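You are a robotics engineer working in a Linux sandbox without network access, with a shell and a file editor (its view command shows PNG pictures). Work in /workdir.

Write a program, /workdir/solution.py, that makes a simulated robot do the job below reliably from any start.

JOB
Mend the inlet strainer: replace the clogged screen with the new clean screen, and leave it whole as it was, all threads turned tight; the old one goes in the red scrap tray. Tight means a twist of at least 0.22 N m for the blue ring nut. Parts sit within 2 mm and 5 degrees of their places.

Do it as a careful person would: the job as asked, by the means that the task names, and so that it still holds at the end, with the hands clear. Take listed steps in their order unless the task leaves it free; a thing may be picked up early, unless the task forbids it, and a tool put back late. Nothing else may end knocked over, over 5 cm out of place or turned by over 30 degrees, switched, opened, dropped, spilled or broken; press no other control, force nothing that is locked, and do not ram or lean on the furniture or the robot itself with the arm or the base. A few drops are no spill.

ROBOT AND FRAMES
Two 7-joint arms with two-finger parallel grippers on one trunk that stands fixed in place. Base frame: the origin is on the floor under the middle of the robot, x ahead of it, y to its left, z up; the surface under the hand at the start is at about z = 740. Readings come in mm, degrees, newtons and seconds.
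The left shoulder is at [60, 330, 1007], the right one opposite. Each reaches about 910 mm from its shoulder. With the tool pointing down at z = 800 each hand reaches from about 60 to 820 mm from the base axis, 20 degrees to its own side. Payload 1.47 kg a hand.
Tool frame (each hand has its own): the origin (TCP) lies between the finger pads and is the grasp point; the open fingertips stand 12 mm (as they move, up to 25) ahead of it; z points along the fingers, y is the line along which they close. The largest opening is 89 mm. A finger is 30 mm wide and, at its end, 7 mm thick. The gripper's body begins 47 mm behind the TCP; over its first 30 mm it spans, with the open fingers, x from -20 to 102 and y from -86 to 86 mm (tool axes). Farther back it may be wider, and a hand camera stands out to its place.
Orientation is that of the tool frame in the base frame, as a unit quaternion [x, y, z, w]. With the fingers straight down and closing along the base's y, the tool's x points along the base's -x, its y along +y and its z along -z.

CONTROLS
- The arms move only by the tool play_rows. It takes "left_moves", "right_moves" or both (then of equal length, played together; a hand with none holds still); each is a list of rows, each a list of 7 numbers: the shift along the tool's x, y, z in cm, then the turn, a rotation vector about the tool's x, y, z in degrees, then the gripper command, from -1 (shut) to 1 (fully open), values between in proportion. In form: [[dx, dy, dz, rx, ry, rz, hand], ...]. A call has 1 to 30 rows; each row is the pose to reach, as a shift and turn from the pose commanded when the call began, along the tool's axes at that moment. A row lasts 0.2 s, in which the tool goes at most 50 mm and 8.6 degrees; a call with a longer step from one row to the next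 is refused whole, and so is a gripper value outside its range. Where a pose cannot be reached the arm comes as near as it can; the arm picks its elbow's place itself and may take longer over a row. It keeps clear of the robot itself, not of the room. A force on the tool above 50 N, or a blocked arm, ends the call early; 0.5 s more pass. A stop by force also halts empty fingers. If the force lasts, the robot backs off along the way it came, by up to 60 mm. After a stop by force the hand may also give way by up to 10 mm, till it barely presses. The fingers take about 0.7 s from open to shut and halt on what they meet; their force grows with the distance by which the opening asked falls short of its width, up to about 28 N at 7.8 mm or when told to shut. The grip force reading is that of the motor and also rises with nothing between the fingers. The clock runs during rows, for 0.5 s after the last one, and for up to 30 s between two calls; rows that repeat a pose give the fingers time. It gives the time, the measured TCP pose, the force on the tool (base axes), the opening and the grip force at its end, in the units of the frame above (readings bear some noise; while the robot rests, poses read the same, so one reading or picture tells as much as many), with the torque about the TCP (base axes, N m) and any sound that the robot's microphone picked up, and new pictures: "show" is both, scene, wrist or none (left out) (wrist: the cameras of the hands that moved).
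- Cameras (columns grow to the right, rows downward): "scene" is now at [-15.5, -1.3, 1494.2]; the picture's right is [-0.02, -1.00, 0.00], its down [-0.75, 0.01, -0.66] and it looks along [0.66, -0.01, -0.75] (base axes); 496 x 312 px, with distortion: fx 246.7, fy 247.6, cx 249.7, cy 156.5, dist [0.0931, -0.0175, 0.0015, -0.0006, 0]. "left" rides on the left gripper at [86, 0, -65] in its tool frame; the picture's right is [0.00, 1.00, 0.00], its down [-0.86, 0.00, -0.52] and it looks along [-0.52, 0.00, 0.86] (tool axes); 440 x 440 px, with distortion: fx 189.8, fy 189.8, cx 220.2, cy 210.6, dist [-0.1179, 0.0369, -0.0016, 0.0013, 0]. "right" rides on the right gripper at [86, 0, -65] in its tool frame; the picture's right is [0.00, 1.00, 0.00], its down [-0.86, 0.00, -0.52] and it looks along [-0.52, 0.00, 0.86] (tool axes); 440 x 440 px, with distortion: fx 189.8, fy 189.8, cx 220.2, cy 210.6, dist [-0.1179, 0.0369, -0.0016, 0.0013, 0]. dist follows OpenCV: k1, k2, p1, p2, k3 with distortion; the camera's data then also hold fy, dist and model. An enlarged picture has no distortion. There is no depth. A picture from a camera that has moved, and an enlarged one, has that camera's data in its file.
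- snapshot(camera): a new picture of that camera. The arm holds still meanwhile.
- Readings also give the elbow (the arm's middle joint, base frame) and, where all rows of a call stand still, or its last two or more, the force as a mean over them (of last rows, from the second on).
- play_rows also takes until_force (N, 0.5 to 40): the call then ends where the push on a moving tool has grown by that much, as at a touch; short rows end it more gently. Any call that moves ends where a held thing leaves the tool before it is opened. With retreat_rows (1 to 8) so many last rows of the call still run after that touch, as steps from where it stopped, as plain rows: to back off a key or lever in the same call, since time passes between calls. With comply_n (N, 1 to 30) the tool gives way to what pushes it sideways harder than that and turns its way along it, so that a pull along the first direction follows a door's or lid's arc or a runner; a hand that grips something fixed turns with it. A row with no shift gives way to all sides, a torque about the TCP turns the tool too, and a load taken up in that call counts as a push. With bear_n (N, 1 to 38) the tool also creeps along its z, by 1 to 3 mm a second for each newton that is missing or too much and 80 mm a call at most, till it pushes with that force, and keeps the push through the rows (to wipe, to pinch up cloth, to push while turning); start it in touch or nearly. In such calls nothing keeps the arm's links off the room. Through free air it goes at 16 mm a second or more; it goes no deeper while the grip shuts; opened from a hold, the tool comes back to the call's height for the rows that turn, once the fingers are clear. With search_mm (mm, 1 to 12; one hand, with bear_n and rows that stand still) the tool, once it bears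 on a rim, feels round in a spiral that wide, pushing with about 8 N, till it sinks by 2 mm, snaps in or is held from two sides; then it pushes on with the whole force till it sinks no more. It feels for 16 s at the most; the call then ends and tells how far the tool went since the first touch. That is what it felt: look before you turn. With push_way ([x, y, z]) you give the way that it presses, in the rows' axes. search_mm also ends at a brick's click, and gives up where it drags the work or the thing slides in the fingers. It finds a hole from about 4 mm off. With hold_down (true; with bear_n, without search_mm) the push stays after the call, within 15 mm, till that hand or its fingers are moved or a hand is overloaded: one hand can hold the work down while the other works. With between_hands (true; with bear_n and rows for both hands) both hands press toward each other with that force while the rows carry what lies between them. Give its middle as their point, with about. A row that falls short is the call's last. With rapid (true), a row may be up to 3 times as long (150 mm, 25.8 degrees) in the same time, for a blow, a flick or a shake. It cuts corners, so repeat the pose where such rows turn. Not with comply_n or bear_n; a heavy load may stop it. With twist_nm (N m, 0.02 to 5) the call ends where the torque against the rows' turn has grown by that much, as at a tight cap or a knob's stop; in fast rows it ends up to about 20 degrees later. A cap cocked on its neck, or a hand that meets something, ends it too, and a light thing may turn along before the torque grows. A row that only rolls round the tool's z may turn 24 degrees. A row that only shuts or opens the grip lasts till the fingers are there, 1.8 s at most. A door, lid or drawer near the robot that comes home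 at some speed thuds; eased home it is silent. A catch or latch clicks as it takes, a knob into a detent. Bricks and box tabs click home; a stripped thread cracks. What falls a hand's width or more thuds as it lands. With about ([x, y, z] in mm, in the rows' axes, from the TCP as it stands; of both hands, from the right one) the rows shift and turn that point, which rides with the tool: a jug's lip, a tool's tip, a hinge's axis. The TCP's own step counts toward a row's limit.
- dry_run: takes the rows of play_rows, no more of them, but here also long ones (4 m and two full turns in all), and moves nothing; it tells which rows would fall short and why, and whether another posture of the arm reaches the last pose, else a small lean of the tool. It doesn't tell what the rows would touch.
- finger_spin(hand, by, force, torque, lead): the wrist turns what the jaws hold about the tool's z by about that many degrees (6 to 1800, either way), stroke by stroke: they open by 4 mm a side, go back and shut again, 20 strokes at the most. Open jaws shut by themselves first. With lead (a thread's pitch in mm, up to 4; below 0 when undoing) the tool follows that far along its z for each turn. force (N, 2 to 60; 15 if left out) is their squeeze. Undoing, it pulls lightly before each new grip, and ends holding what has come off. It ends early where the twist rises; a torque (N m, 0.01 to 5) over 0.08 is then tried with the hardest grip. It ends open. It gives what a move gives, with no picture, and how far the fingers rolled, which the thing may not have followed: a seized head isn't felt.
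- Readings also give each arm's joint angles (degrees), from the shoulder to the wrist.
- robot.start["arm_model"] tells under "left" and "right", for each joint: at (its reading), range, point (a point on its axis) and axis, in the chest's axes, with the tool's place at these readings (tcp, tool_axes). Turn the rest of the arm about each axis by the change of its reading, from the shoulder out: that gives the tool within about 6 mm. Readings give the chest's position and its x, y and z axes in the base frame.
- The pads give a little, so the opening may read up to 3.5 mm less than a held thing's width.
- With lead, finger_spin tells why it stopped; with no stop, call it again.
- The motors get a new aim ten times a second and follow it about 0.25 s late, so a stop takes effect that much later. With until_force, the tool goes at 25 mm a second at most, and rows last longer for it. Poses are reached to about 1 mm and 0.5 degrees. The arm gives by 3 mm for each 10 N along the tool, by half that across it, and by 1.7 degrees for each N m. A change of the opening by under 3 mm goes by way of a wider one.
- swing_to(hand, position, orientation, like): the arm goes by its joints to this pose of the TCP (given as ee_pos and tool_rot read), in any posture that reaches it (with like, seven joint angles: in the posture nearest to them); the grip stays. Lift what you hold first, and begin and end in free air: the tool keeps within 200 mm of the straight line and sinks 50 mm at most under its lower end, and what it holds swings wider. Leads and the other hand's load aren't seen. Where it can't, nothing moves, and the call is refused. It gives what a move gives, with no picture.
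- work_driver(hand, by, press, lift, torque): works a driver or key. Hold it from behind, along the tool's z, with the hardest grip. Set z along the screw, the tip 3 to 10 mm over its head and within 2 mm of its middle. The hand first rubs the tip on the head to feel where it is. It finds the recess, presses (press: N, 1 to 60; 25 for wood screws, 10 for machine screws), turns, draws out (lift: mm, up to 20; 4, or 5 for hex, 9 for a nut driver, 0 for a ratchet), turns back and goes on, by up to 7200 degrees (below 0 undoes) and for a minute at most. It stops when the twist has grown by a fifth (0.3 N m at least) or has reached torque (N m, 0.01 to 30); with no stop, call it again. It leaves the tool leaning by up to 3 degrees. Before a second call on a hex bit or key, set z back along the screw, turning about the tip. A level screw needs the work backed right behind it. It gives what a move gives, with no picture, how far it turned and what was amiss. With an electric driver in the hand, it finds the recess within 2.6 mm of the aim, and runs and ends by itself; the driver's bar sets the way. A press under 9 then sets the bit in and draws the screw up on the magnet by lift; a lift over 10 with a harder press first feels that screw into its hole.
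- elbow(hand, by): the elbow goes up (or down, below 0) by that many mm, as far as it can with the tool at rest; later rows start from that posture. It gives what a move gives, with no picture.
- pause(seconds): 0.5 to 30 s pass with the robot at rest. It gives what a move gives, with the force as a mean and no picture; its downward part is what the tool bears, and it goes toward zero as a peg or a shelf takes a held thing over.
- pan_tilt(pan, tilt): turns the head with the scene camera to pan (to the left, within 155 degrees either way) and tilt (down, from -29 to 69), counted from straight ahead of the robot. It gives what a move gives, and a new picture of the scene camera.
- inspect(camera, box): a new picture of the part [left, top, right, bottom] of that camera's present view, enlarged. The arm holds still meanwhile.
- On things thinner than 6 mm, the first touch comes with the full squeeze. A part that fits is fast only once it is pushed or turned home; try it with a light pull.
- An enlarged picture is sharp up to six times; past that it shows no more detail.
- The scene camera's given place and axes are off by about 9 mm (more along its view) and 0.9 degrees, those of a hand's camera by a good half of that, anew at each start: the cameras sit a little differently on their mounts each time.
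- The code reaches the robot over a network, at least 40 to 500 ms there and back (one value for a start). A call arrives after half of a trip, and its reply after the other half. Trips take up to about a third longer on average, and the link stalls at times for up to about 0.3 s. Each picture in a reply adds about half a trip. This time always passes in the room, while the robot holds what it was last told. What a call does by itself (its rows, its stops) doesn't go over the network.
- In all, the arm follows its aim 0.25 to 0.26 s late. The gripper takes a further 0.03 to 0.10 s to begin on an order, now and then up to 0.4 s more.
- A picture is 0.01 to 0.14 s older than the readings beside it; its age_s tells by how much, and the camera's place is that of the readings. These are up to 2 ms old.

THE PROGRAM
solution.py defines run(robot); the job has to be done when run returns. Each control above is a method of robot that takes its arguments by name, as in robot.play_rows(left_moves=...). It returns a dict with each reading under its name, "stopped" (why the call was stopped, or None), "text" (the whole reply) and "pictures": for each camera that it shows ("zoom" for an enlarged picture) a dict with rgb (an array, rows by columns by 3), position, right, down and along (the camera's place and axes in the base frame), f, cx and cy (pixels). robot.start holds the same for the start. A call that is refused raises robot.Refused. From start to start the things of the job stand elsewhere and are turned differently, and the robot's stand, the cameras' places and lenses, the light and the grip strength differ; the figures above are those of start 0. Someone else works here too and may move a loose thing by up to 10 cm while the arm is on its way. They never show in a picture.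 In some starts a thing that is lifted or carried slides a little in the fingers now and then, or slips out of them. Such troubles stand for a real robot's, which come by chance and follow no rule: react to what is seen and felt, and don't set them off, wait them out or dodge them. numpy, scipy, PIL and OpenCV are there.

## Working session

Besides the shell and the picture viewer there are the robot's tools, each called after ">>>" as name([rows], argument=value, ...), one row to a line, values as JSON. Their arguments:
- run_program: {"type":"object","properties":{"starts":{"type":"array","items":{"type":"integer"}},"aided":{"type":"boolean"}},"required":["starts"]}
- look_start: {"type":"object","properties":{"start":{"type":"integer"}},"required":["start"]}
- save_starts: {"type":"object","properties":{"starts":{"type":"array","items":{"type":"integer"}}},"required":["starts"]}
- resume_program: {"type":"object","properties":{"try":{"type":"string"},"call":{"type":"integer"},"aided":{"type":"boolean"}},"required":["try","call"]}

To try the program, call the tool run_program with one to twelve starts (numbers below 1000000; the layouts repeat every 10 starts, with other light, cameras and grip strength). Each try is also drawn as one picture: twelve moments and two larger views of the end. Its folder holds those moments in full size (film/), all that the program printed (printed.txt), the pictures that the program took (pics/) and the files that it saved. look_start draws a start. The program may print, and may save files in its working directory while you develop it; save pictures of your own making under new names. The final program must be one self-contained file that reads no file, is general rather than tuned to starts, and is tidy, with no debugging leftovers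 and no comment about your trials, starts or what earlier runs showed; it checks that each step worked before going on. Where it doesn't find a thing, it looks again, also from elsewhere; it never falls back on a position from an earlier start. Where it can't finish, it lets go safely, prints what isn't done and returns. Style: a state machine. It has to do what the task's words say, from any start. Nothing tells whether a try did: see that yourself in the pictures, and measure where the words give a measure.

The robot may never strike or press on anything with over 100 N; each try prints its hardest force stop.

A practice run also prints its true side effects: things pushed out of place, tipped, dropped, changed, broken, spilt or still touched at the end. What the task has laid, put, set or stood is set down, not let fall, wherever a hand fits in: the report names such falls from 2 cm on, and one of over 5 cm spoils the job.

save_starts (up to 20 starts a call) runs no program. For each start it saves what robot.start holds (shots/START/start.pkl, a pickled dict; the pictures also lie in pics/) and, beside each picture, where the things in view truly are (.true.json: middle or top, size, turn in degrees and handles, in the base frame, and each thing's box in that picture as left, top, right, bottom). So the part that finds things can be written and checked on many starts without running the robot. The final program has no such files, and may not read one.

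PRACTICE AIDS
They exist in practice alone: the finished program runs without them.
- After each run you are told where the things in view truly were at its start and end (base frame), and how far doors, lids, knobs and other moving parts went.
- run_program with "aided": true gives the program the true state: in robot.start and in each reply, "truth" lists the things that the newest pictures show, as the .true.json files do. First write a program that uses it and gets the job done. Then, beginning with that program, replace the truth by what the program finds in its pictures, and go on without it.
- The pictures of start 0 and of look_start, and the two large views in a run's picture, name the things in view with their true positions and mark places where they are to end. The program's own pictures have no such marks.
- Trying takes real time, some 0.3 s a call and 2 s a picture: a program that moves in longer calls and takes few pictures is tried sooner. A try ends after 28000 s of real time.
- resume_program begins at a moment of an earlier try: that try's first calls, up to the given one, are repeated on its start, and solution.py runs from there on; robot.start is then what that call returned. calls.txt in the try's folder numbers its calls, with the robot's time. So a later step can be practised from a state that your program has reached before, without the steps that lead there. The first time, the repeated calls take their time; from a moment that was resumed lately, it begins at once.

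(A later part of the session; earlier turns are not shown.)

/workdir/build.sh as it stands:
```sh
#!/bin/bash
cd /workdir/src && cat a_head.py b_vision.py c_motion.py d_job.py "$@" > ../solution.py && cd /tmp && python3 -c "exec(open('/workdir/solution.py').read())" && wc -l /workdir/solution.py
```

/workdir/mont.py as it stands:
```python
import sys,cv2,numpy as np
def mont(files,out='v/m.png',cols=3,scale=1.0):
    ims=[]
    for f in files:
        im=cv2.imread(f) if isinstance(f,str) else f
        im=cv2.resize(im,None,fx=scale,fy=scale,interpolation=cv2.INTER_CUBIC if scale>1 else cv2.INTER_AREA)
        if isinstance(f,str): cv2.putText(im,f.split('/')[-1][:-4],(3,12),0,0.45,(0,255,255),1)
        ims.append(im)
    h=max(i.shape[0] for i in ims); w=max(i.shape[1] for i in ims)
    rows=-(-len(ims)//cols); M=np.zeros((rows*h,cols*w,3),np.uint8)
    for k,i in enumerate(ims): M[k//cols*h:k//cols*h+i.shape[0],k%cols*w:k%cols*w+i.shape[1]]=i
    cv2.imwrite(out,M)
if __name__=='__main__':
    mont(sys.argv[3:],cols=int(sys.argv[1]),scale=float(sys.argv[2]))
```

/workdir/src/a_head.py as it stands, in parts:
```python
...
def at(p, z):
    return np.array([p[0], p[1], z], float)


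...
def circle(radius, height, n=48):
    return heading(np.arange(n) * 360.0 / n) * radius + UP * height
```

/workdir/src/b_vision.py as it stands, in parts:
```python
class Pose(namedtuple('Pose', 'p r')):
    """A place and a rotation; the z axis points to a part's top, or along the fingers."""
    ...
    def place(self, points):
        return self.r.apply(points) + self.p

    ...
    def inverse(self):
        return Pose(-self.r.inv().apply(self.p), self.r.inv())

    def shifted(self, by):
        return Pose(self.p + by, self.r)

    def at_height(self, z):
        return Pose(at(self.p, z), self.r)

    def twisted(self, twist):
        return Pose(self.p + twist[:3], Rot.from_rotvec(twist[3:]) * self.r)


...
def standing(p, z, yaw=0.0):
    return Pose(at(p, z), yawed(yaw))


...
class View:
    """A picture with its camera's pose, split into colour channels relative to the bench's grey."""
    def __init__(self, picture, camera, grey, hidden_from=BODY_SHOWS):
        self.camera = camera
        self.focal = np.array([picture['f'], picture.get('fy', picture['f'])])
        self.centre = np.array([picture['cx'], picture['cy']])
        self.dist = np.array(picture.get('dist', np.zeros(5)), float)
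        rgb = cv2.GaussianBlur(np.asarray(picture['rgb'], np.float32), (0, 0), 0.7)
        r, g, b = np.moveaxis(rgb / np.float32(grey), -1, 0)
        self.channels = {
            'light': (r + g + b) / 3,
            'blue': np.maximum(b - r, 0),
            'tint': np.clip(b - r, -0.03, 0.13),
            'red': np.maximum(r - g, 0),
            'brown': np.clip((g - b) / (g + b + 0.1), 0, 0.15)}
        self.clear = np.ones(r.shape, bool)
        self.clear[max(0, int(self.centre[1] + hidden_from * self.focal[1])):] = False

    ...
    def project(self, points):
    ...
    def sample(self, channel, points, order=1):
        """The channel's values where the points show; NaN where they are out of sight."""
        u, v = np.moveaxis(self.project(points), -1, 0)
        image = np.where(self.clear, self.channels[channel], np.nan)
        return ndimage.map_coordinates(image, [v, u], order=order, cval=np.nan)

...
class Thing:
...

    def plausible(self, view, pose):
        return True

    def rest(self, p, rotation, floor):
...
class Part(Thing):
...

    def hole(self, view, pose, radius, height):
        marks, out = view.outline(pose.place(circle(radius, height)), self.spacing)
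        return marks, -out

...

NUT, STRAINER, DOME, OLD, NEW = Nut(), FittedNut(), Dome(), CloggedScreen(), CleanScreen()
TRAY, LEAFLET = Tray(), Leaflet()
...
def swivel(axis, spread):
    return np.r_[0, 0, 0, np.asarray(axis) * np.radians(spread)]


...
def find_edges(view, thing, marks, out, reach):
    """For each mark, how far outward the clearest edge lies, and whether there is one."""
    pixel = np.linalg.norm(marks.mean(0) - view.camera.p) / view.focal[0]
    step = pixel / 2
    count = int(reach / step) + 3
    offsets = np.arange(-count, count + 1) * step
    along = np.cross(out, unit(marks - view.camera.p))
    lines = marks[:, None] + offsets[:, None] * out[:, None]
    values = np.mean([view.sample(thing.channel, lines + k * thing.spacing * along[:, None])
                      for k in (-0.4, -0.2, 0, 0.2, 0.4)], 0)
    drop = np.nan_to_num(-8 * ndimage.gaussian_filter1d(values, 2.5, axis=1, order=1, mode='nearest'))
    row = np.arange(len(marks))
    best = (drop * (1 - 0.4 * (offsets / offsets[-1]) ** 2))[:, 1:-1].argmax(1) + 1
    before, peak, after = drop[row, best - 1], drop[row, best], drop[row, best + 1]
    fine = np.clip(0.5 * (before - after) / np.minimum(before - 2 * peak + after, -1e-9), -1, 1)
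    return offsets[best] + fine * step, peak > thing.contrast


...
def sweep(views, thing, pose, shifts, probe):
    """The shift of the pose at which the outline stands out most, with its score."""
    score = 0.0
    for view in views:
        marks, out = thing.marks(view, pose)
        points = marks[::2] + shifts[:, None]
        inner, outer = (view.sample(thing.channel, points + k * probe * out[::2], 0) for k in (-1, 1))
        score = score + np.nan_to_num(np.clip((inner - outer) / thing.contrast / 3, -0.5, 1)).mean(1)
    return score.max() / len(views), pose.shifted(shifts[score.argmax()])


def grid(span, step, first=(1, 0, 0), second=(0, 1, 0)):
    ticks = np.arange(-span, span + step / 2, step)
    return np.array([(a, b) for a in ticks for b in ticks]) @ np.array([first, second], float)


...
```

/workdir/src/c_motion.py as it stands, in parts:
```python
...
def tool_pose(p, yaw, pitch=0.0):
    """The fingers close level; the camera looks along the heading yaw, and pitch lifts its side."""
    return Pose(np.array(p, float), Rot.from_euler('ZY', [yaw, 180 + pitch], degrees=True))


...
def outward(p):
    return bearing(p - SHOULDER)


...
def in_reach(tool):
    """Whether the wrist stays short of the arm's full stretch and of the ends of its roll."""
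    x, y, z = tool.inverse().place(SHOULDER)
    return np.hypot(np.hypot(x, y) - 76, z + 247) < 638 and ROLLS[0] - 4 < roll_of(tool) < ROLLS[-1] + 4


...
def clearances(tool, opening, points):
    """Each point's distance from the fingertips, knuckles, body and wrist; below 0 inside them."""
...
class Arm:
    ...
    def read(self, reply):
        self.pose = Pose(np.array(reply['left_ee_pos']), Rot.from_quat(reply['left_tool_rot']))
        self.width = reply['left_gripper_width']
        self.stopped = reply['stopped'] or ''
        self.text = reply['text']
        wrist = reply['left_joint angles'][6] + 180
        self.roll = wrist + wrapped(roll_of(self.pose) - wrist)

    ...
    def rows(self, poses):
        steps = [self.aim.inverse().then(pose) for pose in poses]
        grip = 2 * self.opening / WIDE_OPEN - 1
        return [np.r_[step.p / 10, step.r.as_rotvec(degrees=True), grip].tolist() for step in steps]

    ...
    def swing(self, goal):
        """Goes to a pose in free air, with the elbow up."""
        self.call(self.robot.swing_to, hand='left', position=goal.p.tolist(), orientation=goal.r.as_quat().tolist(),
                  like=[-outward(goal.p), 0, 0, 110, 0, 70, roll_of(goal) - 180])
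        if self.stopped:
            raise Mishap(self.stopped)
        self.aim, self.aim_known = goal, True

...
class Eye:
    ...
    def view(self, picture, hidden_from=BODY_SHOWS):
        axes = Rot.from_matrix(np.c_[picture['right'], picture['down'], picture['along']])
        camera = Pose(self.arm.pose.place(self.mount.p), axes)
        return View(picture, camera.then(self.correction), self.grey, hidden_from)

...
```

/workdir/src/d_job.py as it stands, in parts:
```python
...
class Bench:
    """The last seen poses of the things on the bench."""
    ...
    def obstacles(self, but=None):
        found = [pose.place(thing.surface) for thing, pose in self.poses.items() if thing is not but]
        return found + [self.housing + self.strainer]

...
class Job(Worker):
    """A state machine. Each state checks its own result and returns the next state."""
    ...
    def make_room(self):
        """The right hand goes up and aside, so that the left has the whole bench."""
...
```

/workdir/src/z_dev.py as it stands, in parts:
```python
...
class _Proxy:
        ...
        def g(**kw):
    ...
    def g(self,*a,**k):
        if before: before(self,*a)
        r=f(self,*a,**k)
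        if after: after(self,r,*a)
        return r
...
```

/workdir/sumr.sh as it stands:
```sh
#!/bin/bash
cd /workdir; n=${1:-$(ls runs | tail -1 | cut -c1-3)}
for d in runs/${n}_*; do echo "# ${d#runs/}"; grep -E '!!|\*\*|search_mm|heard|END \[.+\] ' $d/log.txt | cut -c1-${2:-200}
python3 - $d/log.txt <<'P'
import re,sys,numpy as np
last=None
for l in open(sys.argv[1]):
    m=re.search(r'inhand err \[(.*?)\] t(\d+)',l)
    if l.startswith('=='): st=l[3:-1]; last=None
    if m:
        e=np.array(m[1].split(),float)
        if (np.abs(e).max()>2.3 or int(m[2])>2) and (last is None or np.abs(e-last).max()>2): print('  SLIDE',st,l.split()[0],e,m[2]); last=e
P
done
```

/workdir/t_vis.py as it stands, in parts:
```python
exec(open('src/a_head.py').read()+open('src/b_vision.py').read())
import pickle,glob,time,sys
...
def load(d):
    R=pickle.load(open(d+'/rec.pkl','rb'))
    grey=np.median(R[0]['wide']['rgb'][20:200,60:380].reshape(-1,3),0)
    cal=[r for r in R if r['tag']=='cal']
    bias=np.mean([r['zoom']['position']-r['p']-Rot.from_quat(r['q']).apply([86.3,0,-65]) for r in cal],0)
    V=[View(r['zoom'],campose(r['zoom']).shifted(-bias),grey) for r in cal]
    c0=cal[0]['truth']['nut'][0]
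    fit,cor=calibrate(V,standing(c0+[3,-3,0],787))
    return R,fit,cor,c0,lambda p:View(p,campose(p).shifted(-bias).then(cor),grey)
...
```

>>> run_program(starts=[40,41,42,43,44,45,46,47,48,49,52,55], aided=true)

```text
start 40: the program ran to its end; ended at 416 s after 180 calls; force stops 0; side effects: none; picture: runs/012_start40/film.png
truly, at the start (base frame, mm): clean screen middle [563.0, 168.0, 765.0], turned -14.0 degrees; clear strainer dome middle [650.0, 160.0, 815.0], turned -90.0 degrees; blue ring nut middle [650.0, 160.0, 787.0], turned -90.0 degrees; clogged screen middle [650.0, 160.0, 811.0], turned -90.0 degrees; red scrap tray top [724.0, -39.0, 744.0], turned -103.0 degrees; red scrap tray middle [724.0, -39.0, 757.0], turned -103.0 degrees
truly, at the end (base frame, mm): clean screen middle [650.0, 160.0, 811.0], turned -9.0 degrees; clear strainer dome middle [650.0, 160.0, 815.0], turned -100.0 degrees; blue ring nut middle [650.0, 160.0, 787.0], turned 5.0 degrees; clogged screen middle [723.0, -39.0, 769.0], turned 57.0 degrees; red scrap tray top [724.0, -39.0, 744.0], turned -103.0 degrees; red scrap tray middle [724.0, -39.0, 757.0], turned -103.0 degrees

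start 41: the program ran to its end; ended at 269 s after 161 calls; force stops 0; side effects: none; picture: runs/012_start41/film.png
truly, at the start (base frame, mm): clean screen middle [561.0, 27.0, 765.0], turned 38.0 degrees; clear strainer dome middle [600.0, 110.0, 815.0], turned -90.0 degrees; blue ring nut middle [600.0, 110.0, 787.0], turned -90.0 degrees; clogged screen middle [600.0, 110.0, 811.0], turned -90.0 degrees; red scrap tray top [760.0, -83.0, 744.0], turned -72.0 degrees; strainer leaflet middle [798.0, 235.0, 873.0], turned -100.0 degrees
truly, at the end (base frame, mm): clean screen middle [561.0, 27.0, 765.0], turned 38.0 degrees; clear strainer dome middle [421.0, -10.0, 769.0], turned -112.0 degrees; blue ring nut middle [560.0, 310.0, 749.0], turned 7.0 degrees; clogged screen middle [441.0, 150.0, 765.0], turned -93.0 degrees; red scrap tray top [760.0, -83.0, 744.0], turned -72.0 degrees; strainer leaflet middle [798.0, 235.0, 873.0], turned -100.0 degrees; red scrap tray middle [760.0, -83.0, 757.0], turned -72.0 degrees
Stopped, because the hand has no clear way to the place. Not done: the clogged screen is not in the scrap tray; the clean screen is not fitted; the strainer is not closed and tight again.

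start 42: the program ran to its end; ended at 300 s after 132 calls; force stops 0; side effects: none; picture: runs/012_start42/film.png
truly, at the start (base frame, mm): clean screen middle [681.0, 241.0, 765.0], turned 104.0 degrees; clear strainer dome middle [600.0, 160.0, 815.0], turned -90.0 degrees; blue ring nut middle [600.0, 160.0, 787.0], turned -90.0 degrees; clogged screen middle [600.0, 160.0, 811.0], turned -90.0 degrees; red scrap tray top [557.0, -11.0, 744.0], turned -109.0 degrees; red scrap tray middle [557.0, -11.0, 757.0], turned -109.0 degrees
truly, at the end (base frame, mm): clean screen middle [600.0, 159.0, 811.0], turned 94.0 degrees; clear strainer dome middle [600.0, 159.0, 815.0], turned -88.0 degrees; blue ring nut middle [600.0, 160.0, 787.0], turned -71.0 degrees; clogged screen middle [556.0, -12.0, 769.0], turned -128.0 degrees; red scrap tray top [557.0, -11.0, 744.0], turned -109.0 degrees; red scrap tray middle [557.0, -11.0, 757.0], turned -109.0 degrees; strainer leaflet middle [887.0, 111.0, 873.0], turned -97.0 degrees

start 43: the program ran to its end; ended at 336 s after 182 calls; force stops 0; side effects: none; picture: runs/012_start43/film.png
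truly, at the start (base frame, mm): clean screen middle [533.0, 154.0, 765.0], turned -9.0 degrees; clear strainer dome middle [650.0, 110.0, 815.0], turned -90.0 degrees; blue ring nut middle [650.0, 110.0, 787.0], turned -90.0 degrees; clogged screen middle [650.0, 110.0, 811.0], turned -90.0 degrees; red scrap tray top [612.0, -109.0, 744.0], turned -116.0 degrees; red scrap tray middle [612.0, -109.0, 757.0], turned -116.0 degrees
truly, at the end (base frame, mm): clean screen middle [650.0, 110.0, 811.0], turned -9.0 degrees; clear strainer dome middle [650.0, 110.0, 815.0], turned -90.0 degrees; blue ring nut middle [650.0, 110.0, 787.0], turned -76.0 degrees; clogged screen middle [613.0, -109.0, 769.0], turned 72.0 degrees; red scrap tray top [612.0, -109.0, 744.0], turned -116.0 degrees; red scrap tray middle [612.0, -109.0, 757.0], turned -116.0 degrees

start 44: the program ran to its end; ended at 312 s after 136 calls; force stops 0; side effects: none; picture: runs/012_start44/film.png
truly, at the start (base frame, mm): clean screen middle [687.0, 61.0, 765.0], turned 70.0 degrees; clear strainer dome middle [700.0, 160.0, 815.0], turned -90.0 degrees; blue ring nut middle [700.0, 160.0, 787.0], turned -90.0 degrees; clogged screen middle [700.0, 160.0, 811.0], turned -90.0 degrees; red scrap tray top [697.0, -61.0, 744.0], turned 102.0 degrees
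truly, at the end (base frame, mm): clean screen middle [700.0, 159.0, 811.0], turned 78.0 degrees; clear strainer dome middle [700.0, 160.0, 815.0], turned -90.0 degrees; blue ring nut middle [700.0, 160.0, 787.0], turned 3.0 degrees; clogged screen middle [698.0, -61.0, 769.0], turned 133.0 degrees; red scrap tray top [697.0, -61.0, 744.0], turned 102.0 degrees; red scrap tray middle [697.0, -61.0, 757.0], turned 102.0 degrees

start 45: the program ran to its end; ended at 306 s after 133 calls; force stops 0; side effects: none; picture: runs/012_start45/film.png
truly, at the start (base frame, mm): clean screen middle [664.0, 182.0, 765.0], turned -133.0 degrees; clear strainer dome middle [650.0, 110.0, 815.0], turned -90.0 degrees; blue ring nut middle [650.0, 110.0, 787.0], turned -90.0 degrees; clogged screen middle [650.0, 110.0, 811.0], turned -90.0 degrees; red scrap tray top [562.0, -34.0, 744.0], turned 161.0 degrees; red scrap tray middle [562.0, -34.0, 757.0], turned 161.0 degrees
truly, at the end (base frame, mm): clean screen middle [650.0, 110.0, 811.0], turned -140.0 degrees; clear strainer dome middle [650.0, 109.0, 815.0], turned -90.0 degrees; blue ring nut middle [650.0, 110.0, 787.0], turned -73.0 degrees; clogged screen middle [562.0, -35.0, 769.0], turned -105.0 degrees; red scrap tray top [562.0, -34.0, 744.0], turned 161.0 degrees; red scrap tray middle [562.0, -34.0, 757.0], turned 161.0 degrees; strainer leaflet middle [860.0, 179.0, 873.0], turned -89.0 degrees

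start 46: the program ran to its end; ended at 317 s after 140 calls; force stops 0; side effects: none; picture: runs/012_start46/film.png
truly, at the start (base frame, mm): clean screen middle [588.0, -63.0, 765.0], turned -2.0 degrees; clear strainer dome middle [700.0, 110.0, 815.0], turned -90.0 degrees; blue ring nut middle [700.0, 110.0, 787.0], turned -90.0 degrees; clogged screen middle [700.0, 110.0, 811.0], turned -90.0 degrees; red scrap tray top [754.0, -84.0, 744.0], turned -102.0 degrees
truly, at the end (base frame, mm): clean screen middle [700.0, 111.0, 811.0], turned 15.0 degrees; clear strainer dome middle [700.0, 110.0, 815.0], turned -89.0 degrees; blue ring nut middle [700.0, 110.0, 787.0], turned -11.0 degrees; clogged screen middle [755.0, -83.0, 769.0], turned 128.0 degrees; red scrap tray top [754.0, -84.0, 744.0], turned -102.0 degrees; red scrap tray middle [754.0, -84.0, 757.0], turned -102.0 degrees

start 47: the program ran to its end; ended at 285 s after 143 calls; force stops 0; side effects: none; picture: runs/012_start47/film.png
truly, at the start (base frame, mm): clean screen middle [710.0, 42.0, 765.0], turned -64.0 degrees; clear strainer dome middle [600.0, 110.0, 815.0], turned -90.0 degrees; blue ring nut middle [600.0, 110.0, 787.0], turned -90.0 degrees; clogged screen middle [600.0, 110.0, 811.0], turned -90.0 degrees; red scrap tray top [461.0, -74.0, 744.0], turned -101.0 degrees; red scrap tray middle [461.0, -74.0, 757.0], turned -101.0 degrees
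truly, at the end (base frame, mm): clean screen middle [599.0, 110.0, 811.0], turned -62.0 degrees; clear strainer dome middle [600.0, 110.0, 815.0], turned -91.0 degrees; blue ring nut middle [600.0, 110.0, 787.0], turned -19.0 degrees; clogged screen middle [461.0, -74.0, 769.0], turned -113.0 degrees; red scrap tray top [461.0, -74.0, 744.0], turned -101.0 degrees; red scrap tray middle [461.0, -74.0, 757.0], turned -101.0 degrees; strainer leaflet middle [896.0, 134.0, 873.0], turned -89.0 degrees

start 48: the program ran to its end; ended at 398 s after 163 calls; force stops 0; side effects: none; picture: runs/012_start48/film.png
truly, at the start (base frame, mm): clean screen middle [614.0, 66.0, 765.0], turned -11.0 degrees; clear strainer dome middle [650.0, 160.0, 815.0], turned -90.0 degrees; blue ring nut middle [650.0, 160.0, 787.0], turned -90.0 degrees; clogged screen middle [650.0, 160.0, 811.0], turned -90.0 degrees; red scrap tray top [657.0, -71.0, 744.0], turned -105.0 degrees; red scrap tray middle [657.0, -71.0, 757.0], turned -105.0 degrees
truly, at the end (base frame, mm): clean screen middle [650.0, 159.0, 811.0], turned -1.0 degrees; clear strainer dome middle [650.0, 160.0, 815.0], turned -90.0 degrees; blue ring nut middle [650.0, 160.0, 787.0], turned -4.0 degrees; clogged screen middle [658.0, -70.0, 769.0], turned 172.0 degrees; red scrap tray top [657.0, -71.0, 744.0], turned -105.0 degrees; red scrap tray middle [657.0, -71.0, 757.0], turned -105.0 degrees

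start 49: the program ran to its end; ended at 292 s after 143 calls; force stops 0; side effects: none; picture: runs/012_start49/film.png
truly, at the start (base frame, mm): clean screen middle [500.0, 177.0, 765.0], turned 19.0 degrees; clear strainer dome middle [600.0, 160.0, 815.0], turned -90.0 degrees; blue ring nut middle [600.0, 160.0, 787.0], turned -90.0 degrees; clogged screen middle [600.0, 160.0, 811.0], turned -90.0 degrees; red scrap tray top [492.0, -8.0, 744.0], turned -24.0 degrees; red scrap tray middle [492.0, -8.0, 757.0], turned -24.0 degrees
truly, at the end (base frame, mm): clean screen middle [601.0, 160.0, 811.0], turned 21.0 degrees; clear strainer dome middle [600.0, 160.0, 815.0], turned -88.0 degrees; blue ring nut middle [600.0, 160.0, 787.0], turned -1.0 degrees; clogged screen middle [493.0, -8.0, 769.0], turned -111.0 degrees; red scrap tray top [492.0, -8.0, 744.0], turned -24.0 degrees; red scrap tray middle [492.0, -8.0, 757.0], turned -24.0 degrees; strainer leaflet middle [849.0, 294.0, 873.0], turned -84.0 degrees

start 52: the program ran to its end; ended at 340 s after 143 calls; force stops 0; side effects: none; picture: runs/012_start52/film.png
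truly, at the start (base frame, mm): clean screen middle [681.0, 241.0, 765.0], turned 104.0 degrees; clear strainer dome middle [600.0, 160.0, 815.0], turned -90.0 degrees; blue ring nut middle [600.0, 160.0, 787.0], turned -90.0 degrees; clogged screen middle [600.0, 160.0, 811.0], turned -90.0 degrees; red scrap tray top [557.0, -11.0, 744.0], turned -109.0 degrees; red scrap tray middle [557.0, -11.0, 757.0], turned -109.0 degrees
truly, at the end (base frame, mm): clean screen middle [600.0, 159.0, 811.0], turned 94.0 degrees; clear strainer dome middle [600.0, 160.0, 815.0], turned -88.0 degrees; blue ring nut middle [600.0, 160.0, 787.0], turned -77.0 degrees; clogged screen middle [557.0, -13.0, 769.0], turned -128.0 degrees; red scrap tray top [557.0, -11.0, 744.0], turned -109.0 degrees; red scrap tray middle [557.0, -11.0, 757.0], turned -109.0 degrees; strainer leaflet middle [887.0, 111.0, 873.0], turned -97.0 degrees

start 55: the program ran to its end; ended at 292 s after 133 calls; force stops 0; side effects: none; picture: runs/012_start55/film.png
truly, at the start (base frame, mm): clean screen middle [664.0, 182.0, 765.0], turned -133.0 degrees; clear strainer dome middle [650.0, 110.0, 815.0], turned -90.0 degrees; blue ring nut middle [650.0, 110.0, 787.0], turned -90.0 degrees; clogged screen middle [650.0, 110.0, 811.0], turned -90.0 degrees; red scrap tray top [562.0, -34.0, 744.0], turned 161.0 degrees; red scrap tray middle [562.0, -34.0, 757.0], turned 161.0 degrees
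truly, at the end (base frame, mm): clean screen middle [650.0, 110.0, 811.0], turned -139.0 degrees; clear strainer dome middle [650.0, 110.0, 815.0], turned -90.0 degrees; blue ring nut middle [650.0, 110.0, 787.0], turned -74.0 degrees; clogged screen middle [563.0, -35.0, 769.0], turned -106.0 degrees; red scrap tray top [562.0, -35.0, 744.0], turned 161.0 degrees; red scrap tray middle [562.0, -35.0, 757.0], turned 161.0 degrees; strainer leaflet middle [860.0, 179.0, 873.0], turned -89.0 degrees
```

```bash
cd /workdir && ./sumr.sh
```

```text
# 012_start40
!! MISHAP the arm has no clear way to the place
!! MISHAP the clean screen is not where it should be
  ** MOVED dome [471.  42. 769.] [522. 113. 769.] 0
!! MISHAP the dome is not where it should be
   150 play_ search_mm 309.1 [650.6 159.8 821.5] y-211 p-1.0 J-12 f [ 0.  -0.1  0.1] w 37.6 inhand err [-0.3 -0.4  0.2] t1 stopped in row 3 (left hand): it sank and bears again, or is held from two si
# 012_start41
!! MISHAP the hand has no clear way to the place
!! MISHAP the hand has no clear way to the place
!! MISHAP the hand has no clear way to the place
!! MISHAP the hand has no clear way to the place
!! MISHAP the hand has no clear way to the place
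!! MISHAP the hand has no clear way to the place
END ['the clogged screen is not in the scrap tray', 'the clean screen is not fitted', 'the strainer is not closed and tight again'] cpu 8
# 012_start42
   87 play_ search_mm 180.3 [599.6 159.5 824.6] y-53 p0.0 J130 f [-0.4  0.   0.8] w 26.1 inhand err [-0.3  0.   0.1] t0 stopped in row 3 (left hand): it sank and bears again, or is held from two sides
# 012_start43
!! MISHAP the arm has no clear way to the place
!! MISHAP the clean screen is not where it should be
!! MISHAP the clean screen is not where it should be
!! MISHAP the clean screen is not where it should be
# 012_start44
# 012_start45
# 012_start46
  SLIDE remove_nut 41 [ 0.3  0.2 -3.4] 1
  SLIDE remove_nut 43 [ 0.9 -0.  -9.2] 2
  SLIDE remove_nut 45 [  1.    0.2 -12.4] 2
# 012_start47
# 012_start48
!! MISHAP the clean screen is not where it should be
   117 play_ search_mm 267.4 [650.1 160.5 821.9] y-108 p0.4 J77 f [ 7.8 11.   5.4] w 37.3 inhand err [-0.8  0.3 -0.2] t1  ['the left tool went since the first touch: [-0.6, -0.2, 0.0]']
!! MISHAP the arm fell short of its aim
# 012_start49
# 012_start52
  ** MOVED dome [439. 160. 769.] [365. 148. 769.] 0
!! MISHAP the dome is not where it should be
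   111 play_ search_mm 226.8 [598.7 160.1 821.5] y-50 p-0.7 J132 f [ 1.1 -0.1  0.6] w 37.4 inhand err [-0.2  0.1  0. ] t1 stopped in row 3 (left hand): it sank and bears again, or is held from two sid
   127 play_ search_mm 271.9 [599.9 159.9 806.1] y-51 p-0.5 J130 f [ 2.8 -0.5  6.6] w 57.4 inhand err [-0.6  0.2 -2.2] t0  ['the left tool went since the first touch: [-0.2, 0.3, -1.7]']
# 012_start55
```

```bash
cd /workdir && c() { cut -c1-175; }; echo 40; grep -B4 -A1 '!!' runs/012_start40/log.txt | c | head -16; echo 41; grep -m1 -B8 -A1 '!!' runs/012_start41/log.txt|c; grep leaf runs/012_*/log.txt | cut -c6-120; echo 43;  grep -B4 '!!' runs/012_start43/log.txt|c; echo 48; grep -B4 '!!' runs/012_start48/log.txt|c; echo 46; grep -A14 remove_nut runs/012_start46/log.txt | tail -9|c; grep -h -B1 search_mm runs/012_start{40,42,52}/log.txt | c
```

```text
40
   dry left hand would fall short: row 14 (row 14: the arm is stretched; short by 11.0 mm and 259.0 degrees; another posture of the arm reaches the last pose)
   dry left hand would fall short: row 14 (row 14: the arm is stretched; short by 15.0 mm and 245.0 degrees; another posture of the arm reaches the last pose)
   dry left hand would fall short: row 14 (row 14: the arm is stretched; short by 20.0 mm and 229.0 degrees; another posture of the arm reaches the last pose)
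   dry left hand would fall short: row 14, 15, 16 (row 14: the arm is stretched; short by 25.0 mm and 209.0 degrees; another posture of the arm reaches the last pose)
!! MISHAP the arm has no clear way to the place
== recover
--
   106 play_ 227.3 [563.8 168.  843. ] y-213 p0.0 J-12 f [-0.2 -0.3  1.2] w 48.2   
  spy clean screen [562.  166.8 765. ] -> (array([562.6, 167.4, 765. ]), 0) q [0.96, 0.0] err [-0.4 -0.6  0. ]
   108 play_ 229.8 [563.  168.2 819.8] y-213 p0.0 J-12 f [ 0.2 -0.9 -0.1] w 48.2   
  spy clean screen [562.6 167.4 765. ] -> None q [0.21, 0.0]
!! MISHAP the clean screen is not where it should be
== recover
--
  spy dome [470.6  42.2 769. ] -> (array([470.5,  41.5, 769. ]), 0) q [1.0] err [-0.5 -0.5  0. ]
  ** MOVED dome [471.  42. 769.] [522. 113. 769.] 0
41
== scrap_screen
   64 play_ 140.1 [598.4 111.1 882.4] y-67 p34.7 J132 f [ 0.1 -0.5  0. ] w 47.9   
  spy clogged screen [600.  109.7 811. ] -> (array([599.8, 109.9, 811.8]), 0) q [0.34, 0.9] err [-0.2 -0.1  0.8]
   66 play_ 141.6 [598.6 110.6 869.6] y-67 p34.7 J133 f [ 0.5  0.6 -0.3] w 47.9   
  spy clogged screen [599.8 109.9 811.8] -> (array([599.9, 110. , 811.1]), 0) q [0.33, 0.91] err [-0.1  0.   0.1]
   68 play_ until_force 145.2 [599.4 110.1 824.5] y-67 p34.7 J134 f [0.3 0.1 0. ] w 47.9   
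   69 play_ 146.4 [599.3 109.9 824.4] y-67 p34.7 J134 f [ 0.7 -0.1  0.5] w 26.4   
   70 play_ 148.4 [599.7 110.4 857.4] y-67 p34.7 J133 f [-0.4 -0.4  0.7] w 26.4 inhand err [-0.4  0.1 -0.2] t0  
!! MISHAP the hand has no clear way to the place
== recover
012_start40/log.txt:  strainer [656.1 156.6 740. ] [0.99] leaf [856.1  72.6 740. ] [ 0.  0. -3.]
012_start41/log.txt:  strainer [602.2 105.7 740. ] [0.99] leaf [718.2 249.7 740. ] [ 0.  0. -9.]
012_start42/log.txt:  strainer [610.4 159.3 740. ] [0.95] leaf [810.4 111.3 740. ] [ 0.  0. -3.]
012_start43/log.txt:  strainer [651.7 113.3 740. ] [1.0] leaf [839.7 -18.7 740. ] [ 0.  0. -3.]
012_start44/log.txt:  strainer [703.3 153.4 740. ] [1.0] leaf [855.3  93.4 740. ] [ 0.  0. -9.]
012_start45/log.txt:  strainer [655.4 110.2 740. ] [1.0] leaf [771.4 182.2 740. ] [0. 0. 0.]
012_start46/log.txt:  strainer [700.4 109.9 740. ] [0.89] leaf [912.4 181.9 740. ] [0. 0. 0.]
012_start47/log.txt:  strainer [598.4 108.  740. ] [0.99] leaf [810.4 120.  740. ] [0. 0. 3.]
012_start48/log.txt:  strainer [644.6 161.7 740. ] [0.91] leaf [832.6 113.7 740. ] [0. 0. 3.]
012_start49/log.txt:  strainer [606.5 159.3 740. ] [0.7] leaf [782.5 279.3 740. ] [0. 0. 6.]
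012_start52/log.txt:  strainer [606.3 158.4 740. ] [0.99] leaf [806.3 110.4 740. ] [ 0.  0. -6.]
012_start55/log.txt:  strainer [654.2 113.1 740. ] [0.82] leaf [770.2 185.1 740. ] [0. 0. 0.]
43
   dry left hand would fall short: row 15 (row 15: the arm is stretched; short by 10.0 mm and 221.0 degrees; another posture of the arm reaches the last pose)
   dry left hand would fall short: row 15 (row 15: the arm is stretched; short by 12.0 mm and 213.0 degrees; another posture of the arm reaches the last pose)
   dry left hand would fall short: row 15, 16 (row 15: the arm is stretched; short by 16.0 mm and 203.0 degrees; another posture of the arm reaches the last pose)
   dry left hand would fall short: row 15, 16 (row 15: the arm is stretched; short by 20.0 mm and 193.0 degrees; another posture of the arm reaches the last pose)
!! MISHAP the arm has no clear way to the place
--
   97 play_ 173.6 [534.3 155.6 843.6] y-245 p0.0 J-41 f [ 0.6 -0.9  0.1] w 47.7   
  spy clean screen [534. 155. 765.] -> (array([533.4, 154.1, 765. ]), 0) q [1.0] err [0.4 0.1 0. ]
   99 play_ 175.2 [534.3 154.9 819.3] y-246 p0.0 J-40 f [ 0.1 -0.2 -0.4] w 47.7   
  spy clean screen [533.4 154.1 765. ] -> None q [0.34]
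!! MISHAP the clean screen is not where it should be
--
   106 play_ 180.9 [532.6 153.7 842.7] y-246 p0.1 J-40 f [ 0.2 -0.1 -0.7] w 47.7   
  spy clean screen [533.3 154.3 765. ] -> (array([533.1, 153.8, 765. ]), 0) q [1.0] err [ 0.1 -0.2  0. ]
   108 play_ 182.5 [533.6 153.7 818.9] y-246 p0.0 J-40 f [ 0.1  0.5 -0.5] w 47.7   
  spy clean screen [533.1 153.8 765. ] -> None q [0.36]
!! MISHAP the clean screen is not where it should be
--
   115 play_ 188.2 [533.9 154.3 843.4] y-246 p0.0 J-40 f [ 1.1 -0.1  0.1] w 47.7   
  spy clean screen [533.2 154.  765. ] -> (array([533.4, 154. , 765. ]), 0) q [1.0] err [ 0.4 -0.   0. ]
   117 play_ 189.9 [533.1 154.1 818.8] y-246 p0.0 J-40 f [-0.6  0.2  0.5] w 47.7   
  spy clean screen [533.4 154.  765. ] -> None q [0.43]
!! MISHAP the clean screen is not where it should be
48
   81 play_ 190.8 [614.9  67.1 841.3] y-131 p-0.1 J66 f [ 0.9 -0.3  0.1] w 48.2   
  spy clean screen [614.   66.4 765. ] -> (array([614.2,  66.3, 765. ]), 0) q [0.92] err [0.2 0.3 0. ]
   83 play_ 193.0 [613.9  66.7 818.4] y-131 p0.0 J66 f [-0.1  0.5 -0.7] w 48.2   
  spy clean screen [614.2  66.3 765. ] -> None q [0.56]
!! MISHAP the clean screen is not where it should be
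--
   116 play_ until_force 249.6 [650.7 160.7 825.3] y-111 p-0.6 J73 f [-0.6  0.2  0.1] w 37.7 inhand err [-1.1 -0.1  0.2] t0 stopped in row 22 (left hand): TOUCH;  
   117 play_ search_mm 267.4 [650.1 160.5 821.9] y-108 p0.4 J77 f [ 7.8 11.   5.4] w 37.3 inhand err [-0.8  0.3 -0.2] t1  ['the left tool went since the first touch: [-0.6, -0
   118 play_ 269.2 [650.  160.9 821.8] y-108 p0.3 J77 f [ 0.1 -0.2 -0.1] w 54.0   
   119 play_ 271.4 [644.6 150.7 881.7] y-109 p-0.7 J78 f [-0.1  0.  -0.1] w 54.0   
!! MISHAP the arm fell short of its aim
46
   39 finge 101.7 [699.9 110.2 814.2] y-24 p0.0 J162 f [-0.4 -0.2  0.9] w 57.0  it has come off its thread and is still held ['fingers rolled: -821.0', 'strokes: 6']
   40 play_ 102.6 [699.9 110.2 814.1] y-24 p0.0 J162 f [ 0.3 -0.1 -0.4] w 57.0   
   41 play_ 105.7 [699.9 109.8 888. ] y-23 p0.0 J164 f [-0.3  0.1  0.1] w 57.0 inhand err [ 0.3  0.2 -3.4] t1  
   43 play_ 108.3 [519.4 129.6 887.2] y-48 p0.1 J147 f [ 0.1  0.3 -1. ] w 57.0 inhand err [ 0.9 -0.  -9.2] t2  
   44 play_ 110.6 [520.  129.8 780.2] y-48 p-0.0 J139 f [-0.8  0.5 -0.2] w 57.0 inhand err [ 1.9  0.1 -9.2] t2  
   45 play_ until_force 113.7 [520.3 130.3 762. ] y-48 p0.1 J138 f [-0.2  0.8  0.9] w 57.0 inhand err [  1.    0.2 -12.4] t2 stopped in row 12 (left hand): TOUCH;  
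   46 play_ 114.9 [520.3 130.3 761.9] y-48 p0.1 J138 f [-0.4  0.2  0.1] w 74.4   
   47 play_ 117.3 [520.1 130.5 887.1] y-48 p-0.0 J147 f [ 0.2 -0.2  0.7] w 74.4   
  spy ring nut [520.5 130.1 745.6] -> (array([517.8, 133.4, 749. ]), 0) q [1.0] err [-0.2  0.4  0. ]
   149 play_ until_force 296.7 [651.5 161.1 825.3] y-211 p-0.0 J-12 f [-0.7 -0.1 -0.2] w 37.6 inhand err [-0.1 -0.2  0. ] t0 stopped in row 23 (left hand): TOUCH;  
   150 play_ search_mm 309.1 [650.6 159.8 821.5] y-211 p-1.0 J-12 f [ 0.  -0.1  0.1] w 37.6 inhand err [-0.3 -0.4  0.2] t1 stopped in row 3 (left hand): it sank and bears agai
--
   86 play_ until_force 177.3 [600.7 159.8 830.3] y-53 p-0.2 J131 f [-1.1 -0.1 -0.3] w 26.1 inhand err [-0.4 -0.3 -0.2] t0 stopped in row 7 (left hand): TOUCH; t 
   87 play_ search_mm 180.3 [599.6 159.5 824.6] y-53 p0.0 J130 f [-0.4  0.   0.8] w 26.1 inhand err [-0.3  0.   0.1] t0 stopped in row 3 (left hand): it sank and bears again, 
--
   110 play_ until_force 220.3 [600.3 160.9 825.2] y-52 p0.4 J130 f [-0.9 -1.7  1. ] w 37.4 inhand err [ 0.2 -0.2 -0.3] t1 stopped in row 21 (left hand): TOUCH;  
   111 play_ search_mm 226.8 [598.7 160.1 821.5] y-50 p-0.7 J132 f [ 1.1 -0.1  0.6] w 37.4 inhand err [-0.2  0.1  0. ] t1 stopped in row 3 (left hand): it sank and bears again
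--
   126 play_ until_force 254.3 [600.7 159.9 812.4] y-52 p0.2 J130 f [-0.8 -0.1 -0.4] w 58.1 inhand err [-0.8  0.4 -0.9] t1 stopped in row 25 (left hand): TOUCH;  
   127 play_ search_mm 271.9 [599.9 159.9 806.1] y-51 p-0.5 J130 f [ 2.8 -0.5  6.6] w 57.4 inhand err [-0.6  0.2 -2.2] t0  ['the left tool went since the first touch: [-0.2, 0
```

```bash
cd /workdir && cat > src/z_exp.py <<'E'
def run(robot):
    J=Job(robot); J.make_room(); a=J.arm
    p=np.array([650.,160,960]); g=tool_pose(p,outward(p)+120); a.swing(g)
    cmd=g; rng=np.random.default_rng(0); out=open('log.txt','w')
    np.set_printoptions(suppress=True, precision=1)
    def mv(d,n,tag,**kw):
        nonlocal cmd
        d=np.array(d,float); a.aim=cmd
        a.read(robot.play_rows(left_moves=a.rows([cmd.shifted(d*(1-np.cos(np.pi*k/n))/2) for k in range(1,n+1)]),**kw)); cmd=cmd.shifted(d)
        print(tag,d,'err',a.pose.p-cmd.p,'pos',a.pose.p-p,file=out)
    for k in range(4):
        mv([0,0,-30],12,'down',until_force=5)
        mv([0,0,0],3,' still')
        for j in range(3): mv(at(p-a.pose.p,0),3,' corr')
        mv([0,0,-3],3,' d3',until_force=5)
        mv([0,0,-3],3,' d3',until_force=5)
        mv([0,0,36],6,'up')
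E
./build.sh z_exp.py; cat > rec.py <<'E'
exec(''.join(open('/workdir/src/'+f).read() for f in('a_head.py','b_vision.py','c_motion.py','d_job.py')))
import pickle,glob,sys,time
from collections import defaultdict
from mont import mont
np.set_printoptions(precision=1,suppress=True,linewidth=170)
TH={t.name:t for t in(NUT,DOME,OLD,NEW,TRAY)}
def P(t): return Pose(t[0],Rot.from_quat(t[1]))
def load(d): return pickle.load(open(d+'/rec.pkl','rb'))
def V(r,*a): return View(r['pic'],P(r['cam']),r['grey'],*a)
def draw(r,marks=(),txt='',col=(0,255,0)):
    im=np.ascontiguousarray(r['pic']['rgb'][...,::-1])
    if len(marks):
        for u in V(r).project(marks): cv2.circle(im,(int(u[0]*4),int(u[1]*4)),4,col,-1,shift=2)
    cv2.putText(im,txt,(3,20),0,0.6,(0,255,255),1); return im
E
python3 - <<'E'
from rec import *
ims=[]
for d,n in (('40',109),('43',100),('43',118),('48',84)):
    r=[r for r in load('runs/012_start'+d) if r['n']==n][0]; ims.append(draw(r,txt=d))
mont(ims,cols=4,scale=.8)
b=Bench(); b.strainer=np.array([600,110,740.]); b.poses={LEAFLET:standing([718.2,249.7],740,-9),TRAY:standing([760,-83],757.5,-72)}
for roll in range(105,260,15):
    t=tool_pose([760,-83,782],outward(np.array([760,-83,0]))+roll,35); print(roll,in_reach(t),in_reach(t.at_height(854)),[round(clearances(t,43,o).min()) for o in b.obstacles()])
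E
grep 'spy scrap' runs/012_start41/log.txt | head -3; sed -n 114,120p runs/012_start48/calls.txt | cut -c1-400
```

```text
1180 /workdir/solution.py
105 False False [-51, 4, 103]
120 False False [-42, 2, 96]
135 False False [-22, 3, 99]
150 True True [-6, 2, 115]
165 True True [-12, 3, 121]
180 True True [0, 1, 118]
195 True True [20, -1, 104]
210 True True [24, -1, 96]
225 False False [18, -2, 99]
240 False False [14, -2, 115]
255 False False [19, -1, 126]
  spy scrap tray [758.4 -60.5 765. ] -> None q [0.58]
  spy scrap tray [743.8 -90.1 765. ] -> (array([760.9, -86.1, 757.5]), 0) q [0.77] err [ 0.9 -3.1  0.5]
114 242.2 s play_rows
115 244.1 s play_rows
116 249.6 s play_rows
117 267.4 s play_rows
118 269.2 s play_rows
119 271.4 s play_rows
120 273.8 s pause
```

View /workdir/v/m.png

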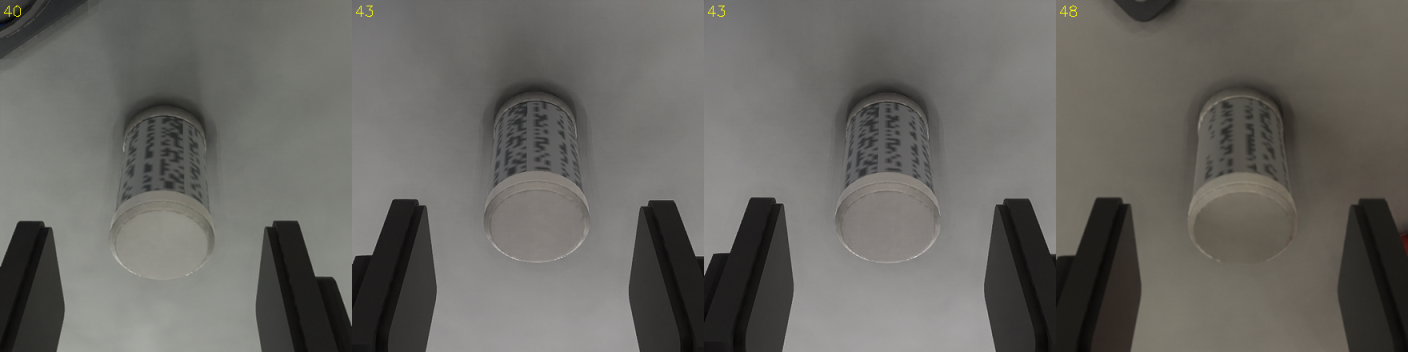

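>>> run_program(starts=[40], aided=true)

```text
start 40: the program ran to its end; ended at 61 s after 34 calls; force stops 0; side effects: none; picture: runs/013_start40/film.png
truly, at the start (base frame, mm): clean screen middle [563.0, 168.0, 765.0], turned -14.0 degrees; clear strainer dome middle [650.0, 160.0, 815.0], turned -90.0 degrees; blue ring nut middle [650.0, 160.0, 787.0], turned -90.0 degrees; clogged screen middle [650.0, 160.0, 811.0], turned -90.0 degrees; red scrap tray top [724.0, -39.0, 744.0], turned -103.0 degrees; red scrap tray middle [724.0, -39.0, 757.0], turned -103.0 degrees
truly, at the end (base frame, mm): clean screen middle [563.0, 168.0, 765.0], turned -14.0 degrees; clear strainer dome middle [650.0, 160.0, 815.0], turned -90.0 degrees; blue ring nut middle [650.0, 160.0, 787.0], turned -90.0 degrees; clogged screen middle [650.0, 160.0, 811.0], turned -90.0 degrees; red scrap tray top [724.0, -39.0, 744.0], turned -103.0 degrees; red scrap tray middle [724.0, -39.0, 757.0], turned -103.0 degrees; strainer leaflet middle [938.0, 74.0, 873.0], turned -93.0 degrees
```

```bash
cd /workdir && cat runs/013_start40/log.txt
```

```text
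down [  0.   0. -30.] err [-0.7 -1.1 -0.2] pos [ -0.7  -1.1 -30.2]
 still [0. 0. 0.] err [-0.6 -1.1 -0.1] pos [ -0.6  -1.1 -30.1]
 corr [0.6 1.1 0. ] err [-0.2 -0.6 -1.2] pos [  0.4   0.5 -31.2]
 corr [-0.4 -0.5  0. ] err [ 0.2  0.7 -0.3] pos [  0.4   1.3 -30.3]
 corr [-0.4 -1.3  0. ] err [-0.4  0.5  1.1] pos [ -0.6  -0.2 -28.9]
 d3 [ 0.  0. -3.] err [-0.4 -0.8 -0.2] pos [ -0.6  -1.5 -33.2]
 d3 [ 0.  0. -3.] err [-0.3 -0.4 -0.2] pos [ -0.5  -1.1 -36.2]
up [ 0.  0. 36.] err [-1.1 -0.2 -0.7] pos [-1.3 -0.9 -0.7]
down [  0.   0. -30.] err [-0.6  0.7  0.7] pos [ -0.8   0.  -29.3]
 still [0. 0. 0.] err [-0.6  0.7  0.9] pos [ -0.8   0.  -29.1]
 corr [0.8 0.  0. ] err [-0.7  0.4 -0.1] pos [ -0.1  -0.3 -30.1]
 corr [0.1 0.3 0. ] err [0.4 0.3 1.4] pos [  1.1  -0.1 -28.6]
 corr [-1.1  0.1  0. ] err [0.6 0.2 0.2] pos [  0.2  -0.1 -29.8]
 d3 [ 0.  0. -3.] err [ 1.   0.3 -0.5] pos [  0.6   0.  -33.5]
 d3 [ 0.  0. -3.] err [ 0.4 -0.7 -0.1] pos [  0.   -1.  -36.1]
up [ 0.  0. 36.] err [0.1 1.1 0.1] pos [-0.3  0.8  0.1]
down [  0.   0. -30.] err [ 0.  -0.8  0.5] pos [ -0.4  -1.1 -29.5]
 still [0. 0. 0.] err [ 0.1 -0.8  0.7] pos [ -0.3  -1.1 -29.3]
 corr [0.3 1.1 0. ] err [ 0.5  0.5 -0.3] pos [  0.4   1.3 -30.3]
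 corr [-0.4 -1.3  0. ] err [ 0.  -0.7 -0.4] pos [ -0.5  -1.2 -30.4]
 corr [0.5 1.2 0. ] err [-0.2 -0.3 -0.5] pos [ -0.2   0.4 -30.5]
 d3 [ 0.  0. -3.] err [-0.1 -0.6  0. ] pos [ -0.1   0.1 -33. ]
 d3 [ 0.  0. -3.] err [-0.3 -0.5  0.2] pos [ -0.3   0.2 -35.8]
up [ 0.  0. 36.] err [0.6 0.5 0.5] pos [0.6 1.2 0.5]
down [  0.   0. -30.] err [0.6 0.1 0. ] pos [  0.6   0.8 -30. ]
 still [0. 0. 0.] err [0.7 0.  0.4] pos [  0.7   0.7 -29.6]
 corr [-0.7 -0.7  0. ] err [ 0.2 -0.5  0.5] pos [ -0.5  -0.5 -29.5]
 corr [0.5 0.5 0. ] err [-0.2  0.2  0.5] pos [ -0.4   0.7 -29.5]
 corr [ 0.4 -0.7  0. ] err [-0.6  0.8  0.5] pos [ -0.4   0.6 -29.5]
 d3 [ 0.  0. -3.] err [-1.5  0.   0. ] pos [ -1.3  -0.2 -33. ]
 d3 [ 0.  0. -3.] err [-1.2  1.1 -0.5] pos [ -1.    0.9 -36.5]
up [ 0.  0. 36.] err [ 0.7  0.1 -1. ] pos [ 0.9 -0.1 -1. ]
```

```bash
cd /workdir && python3 - <<'E'
s=open('src/b_vision.py').read()
s=s.replace('''        self.channels = {
''','''        self.channels = {
            'shade': np.log((r + g + b) / 3 + 0.15),
''')
s=s.replace('''    def plausible(self, view, pose):
        return True
''','''    def drop(self, measure):
        """How clear an edge is, given a function that measures a channel's fall across it."""
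        return measure(self.channel)

    def plausible(self, view, pose):
        return True
''')
s=s.replace('''    values = np.mean([view.sample(thing.channel, lines + k * thing.spacing * along[:, None])
                      for k in (-0.4, -0.2, 0, 0.2, 0.4)], 0)
    drop = np.nan_to_num(-8 * ndimage.gaussian_filter1d(values, 2.5, axis=1, order=1, mode='nearest'))
''','''    lines = lines + np.linspace(-0.4, 0.4, 5)[:, None, None, None] * thing.spacing * along[:, None]
    drop = np.nan_to_num(thing.drop(lambda channel: -8 * ndimage.gaussian_filter1d(
        view.sample(channel, lines).mean(0), 2.5, axis=1, order=1, mode='nearest')))
''')
s=s.replace('''        inner, outer = (view.sample(thing.channel, points + k * probe * out[::2], 0) for k in (-1, 1))
        score = score + np.nan_to_num(np.clip((inner - outer) / thing.contrast / 3, -0.5, 1)).mean(1)
''','''        inner, outer = points - probe * out[::2], points + probe * out[::2]
        drop = thing.drop(lambda channel: view.sample(channel, inner, 0) - view.sample(channel, outer, 0))
        score = score + np.nan_to_num(np.clip(drop / thing.contrast / 3, -0.5, 1)).mean(1)
''')
s=s.replace('''NUT, STRAINER, DOME''','''class CloseUp(Thing):
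    """A part so near that the hand shades it and the fingers flank it: any change counts as an edge."""
    contrast, slack, spacing = 0.03, 0.5, 1.5

    def __init__(self, part):
        self.part = part

    def drop(self, measure):
        return np.hypot(measure('shade'), 2 * measure('tint'))

    def edges(self, view, pose):
        return self.part.close_edges(view, pose)


NUT, STRAINER, DOME''',1)
s=s.replace('''    def hole(self, view, pose, radius, height):''','''    def close_edges(self, view, pose):
        return self.edges(view, pose)

    def hole(self, view, pose, radius, height):''')
open('src/b_vision.py','w').write(s)
E
cat > t_held.py <<'E'
from t_vis import *
from collections import defaultdict
def in_fingers(view, part, pose, tool):
    shape=CloseUp(part); x,y,z=tool.r.as_matrix().T
    for span,step,tilts,probe in ((14,1.0,range(-12,13,3),0.7),(2.5,0.25,np.arange(-3,3.1,1),0.3)):
        shifts=grid(span,step,x,z)
        score,pose=max((sweep([view],shape,pose.twisted(swivel(y,t)),shifts,probe) for t in tilts),key=lambda g:g[0])
    return score,pose
if __name__=='__main__':
  S=defaultdict(list);ims=defaultdict(list);rng=np.random.default_rng(0)
  for d in sorted(glob.glob('runs/009_*')):
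    R,fit,cor,c0,mk=load(d)
    for r in R:
        if r['tag'].endswith('held') or r['tag']=='new between':
            n=r['tag'].split()[0];v=mk(r['zoom']);c=r['truth'][n][0];T=Pose(r['p'],Rot.from_quat(r['q']))
            loc=T.inverse().place(c)
            if 'held' in r['tag']: loc[1]=0
            p0=T.place(loc+rng.uniform(-8,8,3)*[1,0,1])
            sc,p=in_fingers(v,TH[n],standing(p0,p0[2]),T)
            e=np.r_[T.r.inv().apply(p.p-c),T.r.inv().apply(p.r.as_rotvec(degrees=True))[1],sc]; S[r['tag']].append(e)
            ims[r['tag']].append((np.abs(e[:4]).max(),draw(r['zoom'],v,CloseUp(TH[n]),p,str(e[[0,2,3]]))))
  for k,v in S.items():
    v=np.array(v); print(k,len(v),'mean',v.mean(0)[:4],'sd',v.std(0)[:4],'max',np.abs(v).max(0)[:4],'q',round(v[:,4].min(),2),round(v[:,4].mean(),2))
  mont([i for k in ('dome held','new held') for _,i in sorted(ims[k],key=lambda t:-t[0])[0:8:2]],cols=4,scale=.9)
E
time python3 t_held.py
```

```text
nut held 23 mean [ 0.2 -0.1  0.2 -0.5] sd [0.7 0.3 0.6 0.7] max [2.5 0.8 1.3 2. ] q 0.8 0.97
dome held 23 mean [-0.3 -0.   5.4 -6.1] sd [2.3 0.2 3.6 4.3] max [ 5.4  0.6 17.5 15. ] q 0.61 0.74
old held 12 mean [-3.4 -0.   0.9 -5.7] sd [3.3 0.4 2.7 7.2] max [ 8.6  0.8  6.  15. ] q 0.76 0.89
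new between 11 mean [ 0.  -0.   0.4  0.8] sd [1.5 0.  0.9 3.7] max [ 3.5  0.   1.9 12. ] q 0.77 0.91
new held 11 mean [ 1.4 -0.2 -0.6 -0.9] sd [2.9 0.2 2.  4.3] max [ 8.3  0.6  5.9 12. ] q 0.84 0.96
real	0m13.673s
user	0m13.398s
sys	0m0.324s
```

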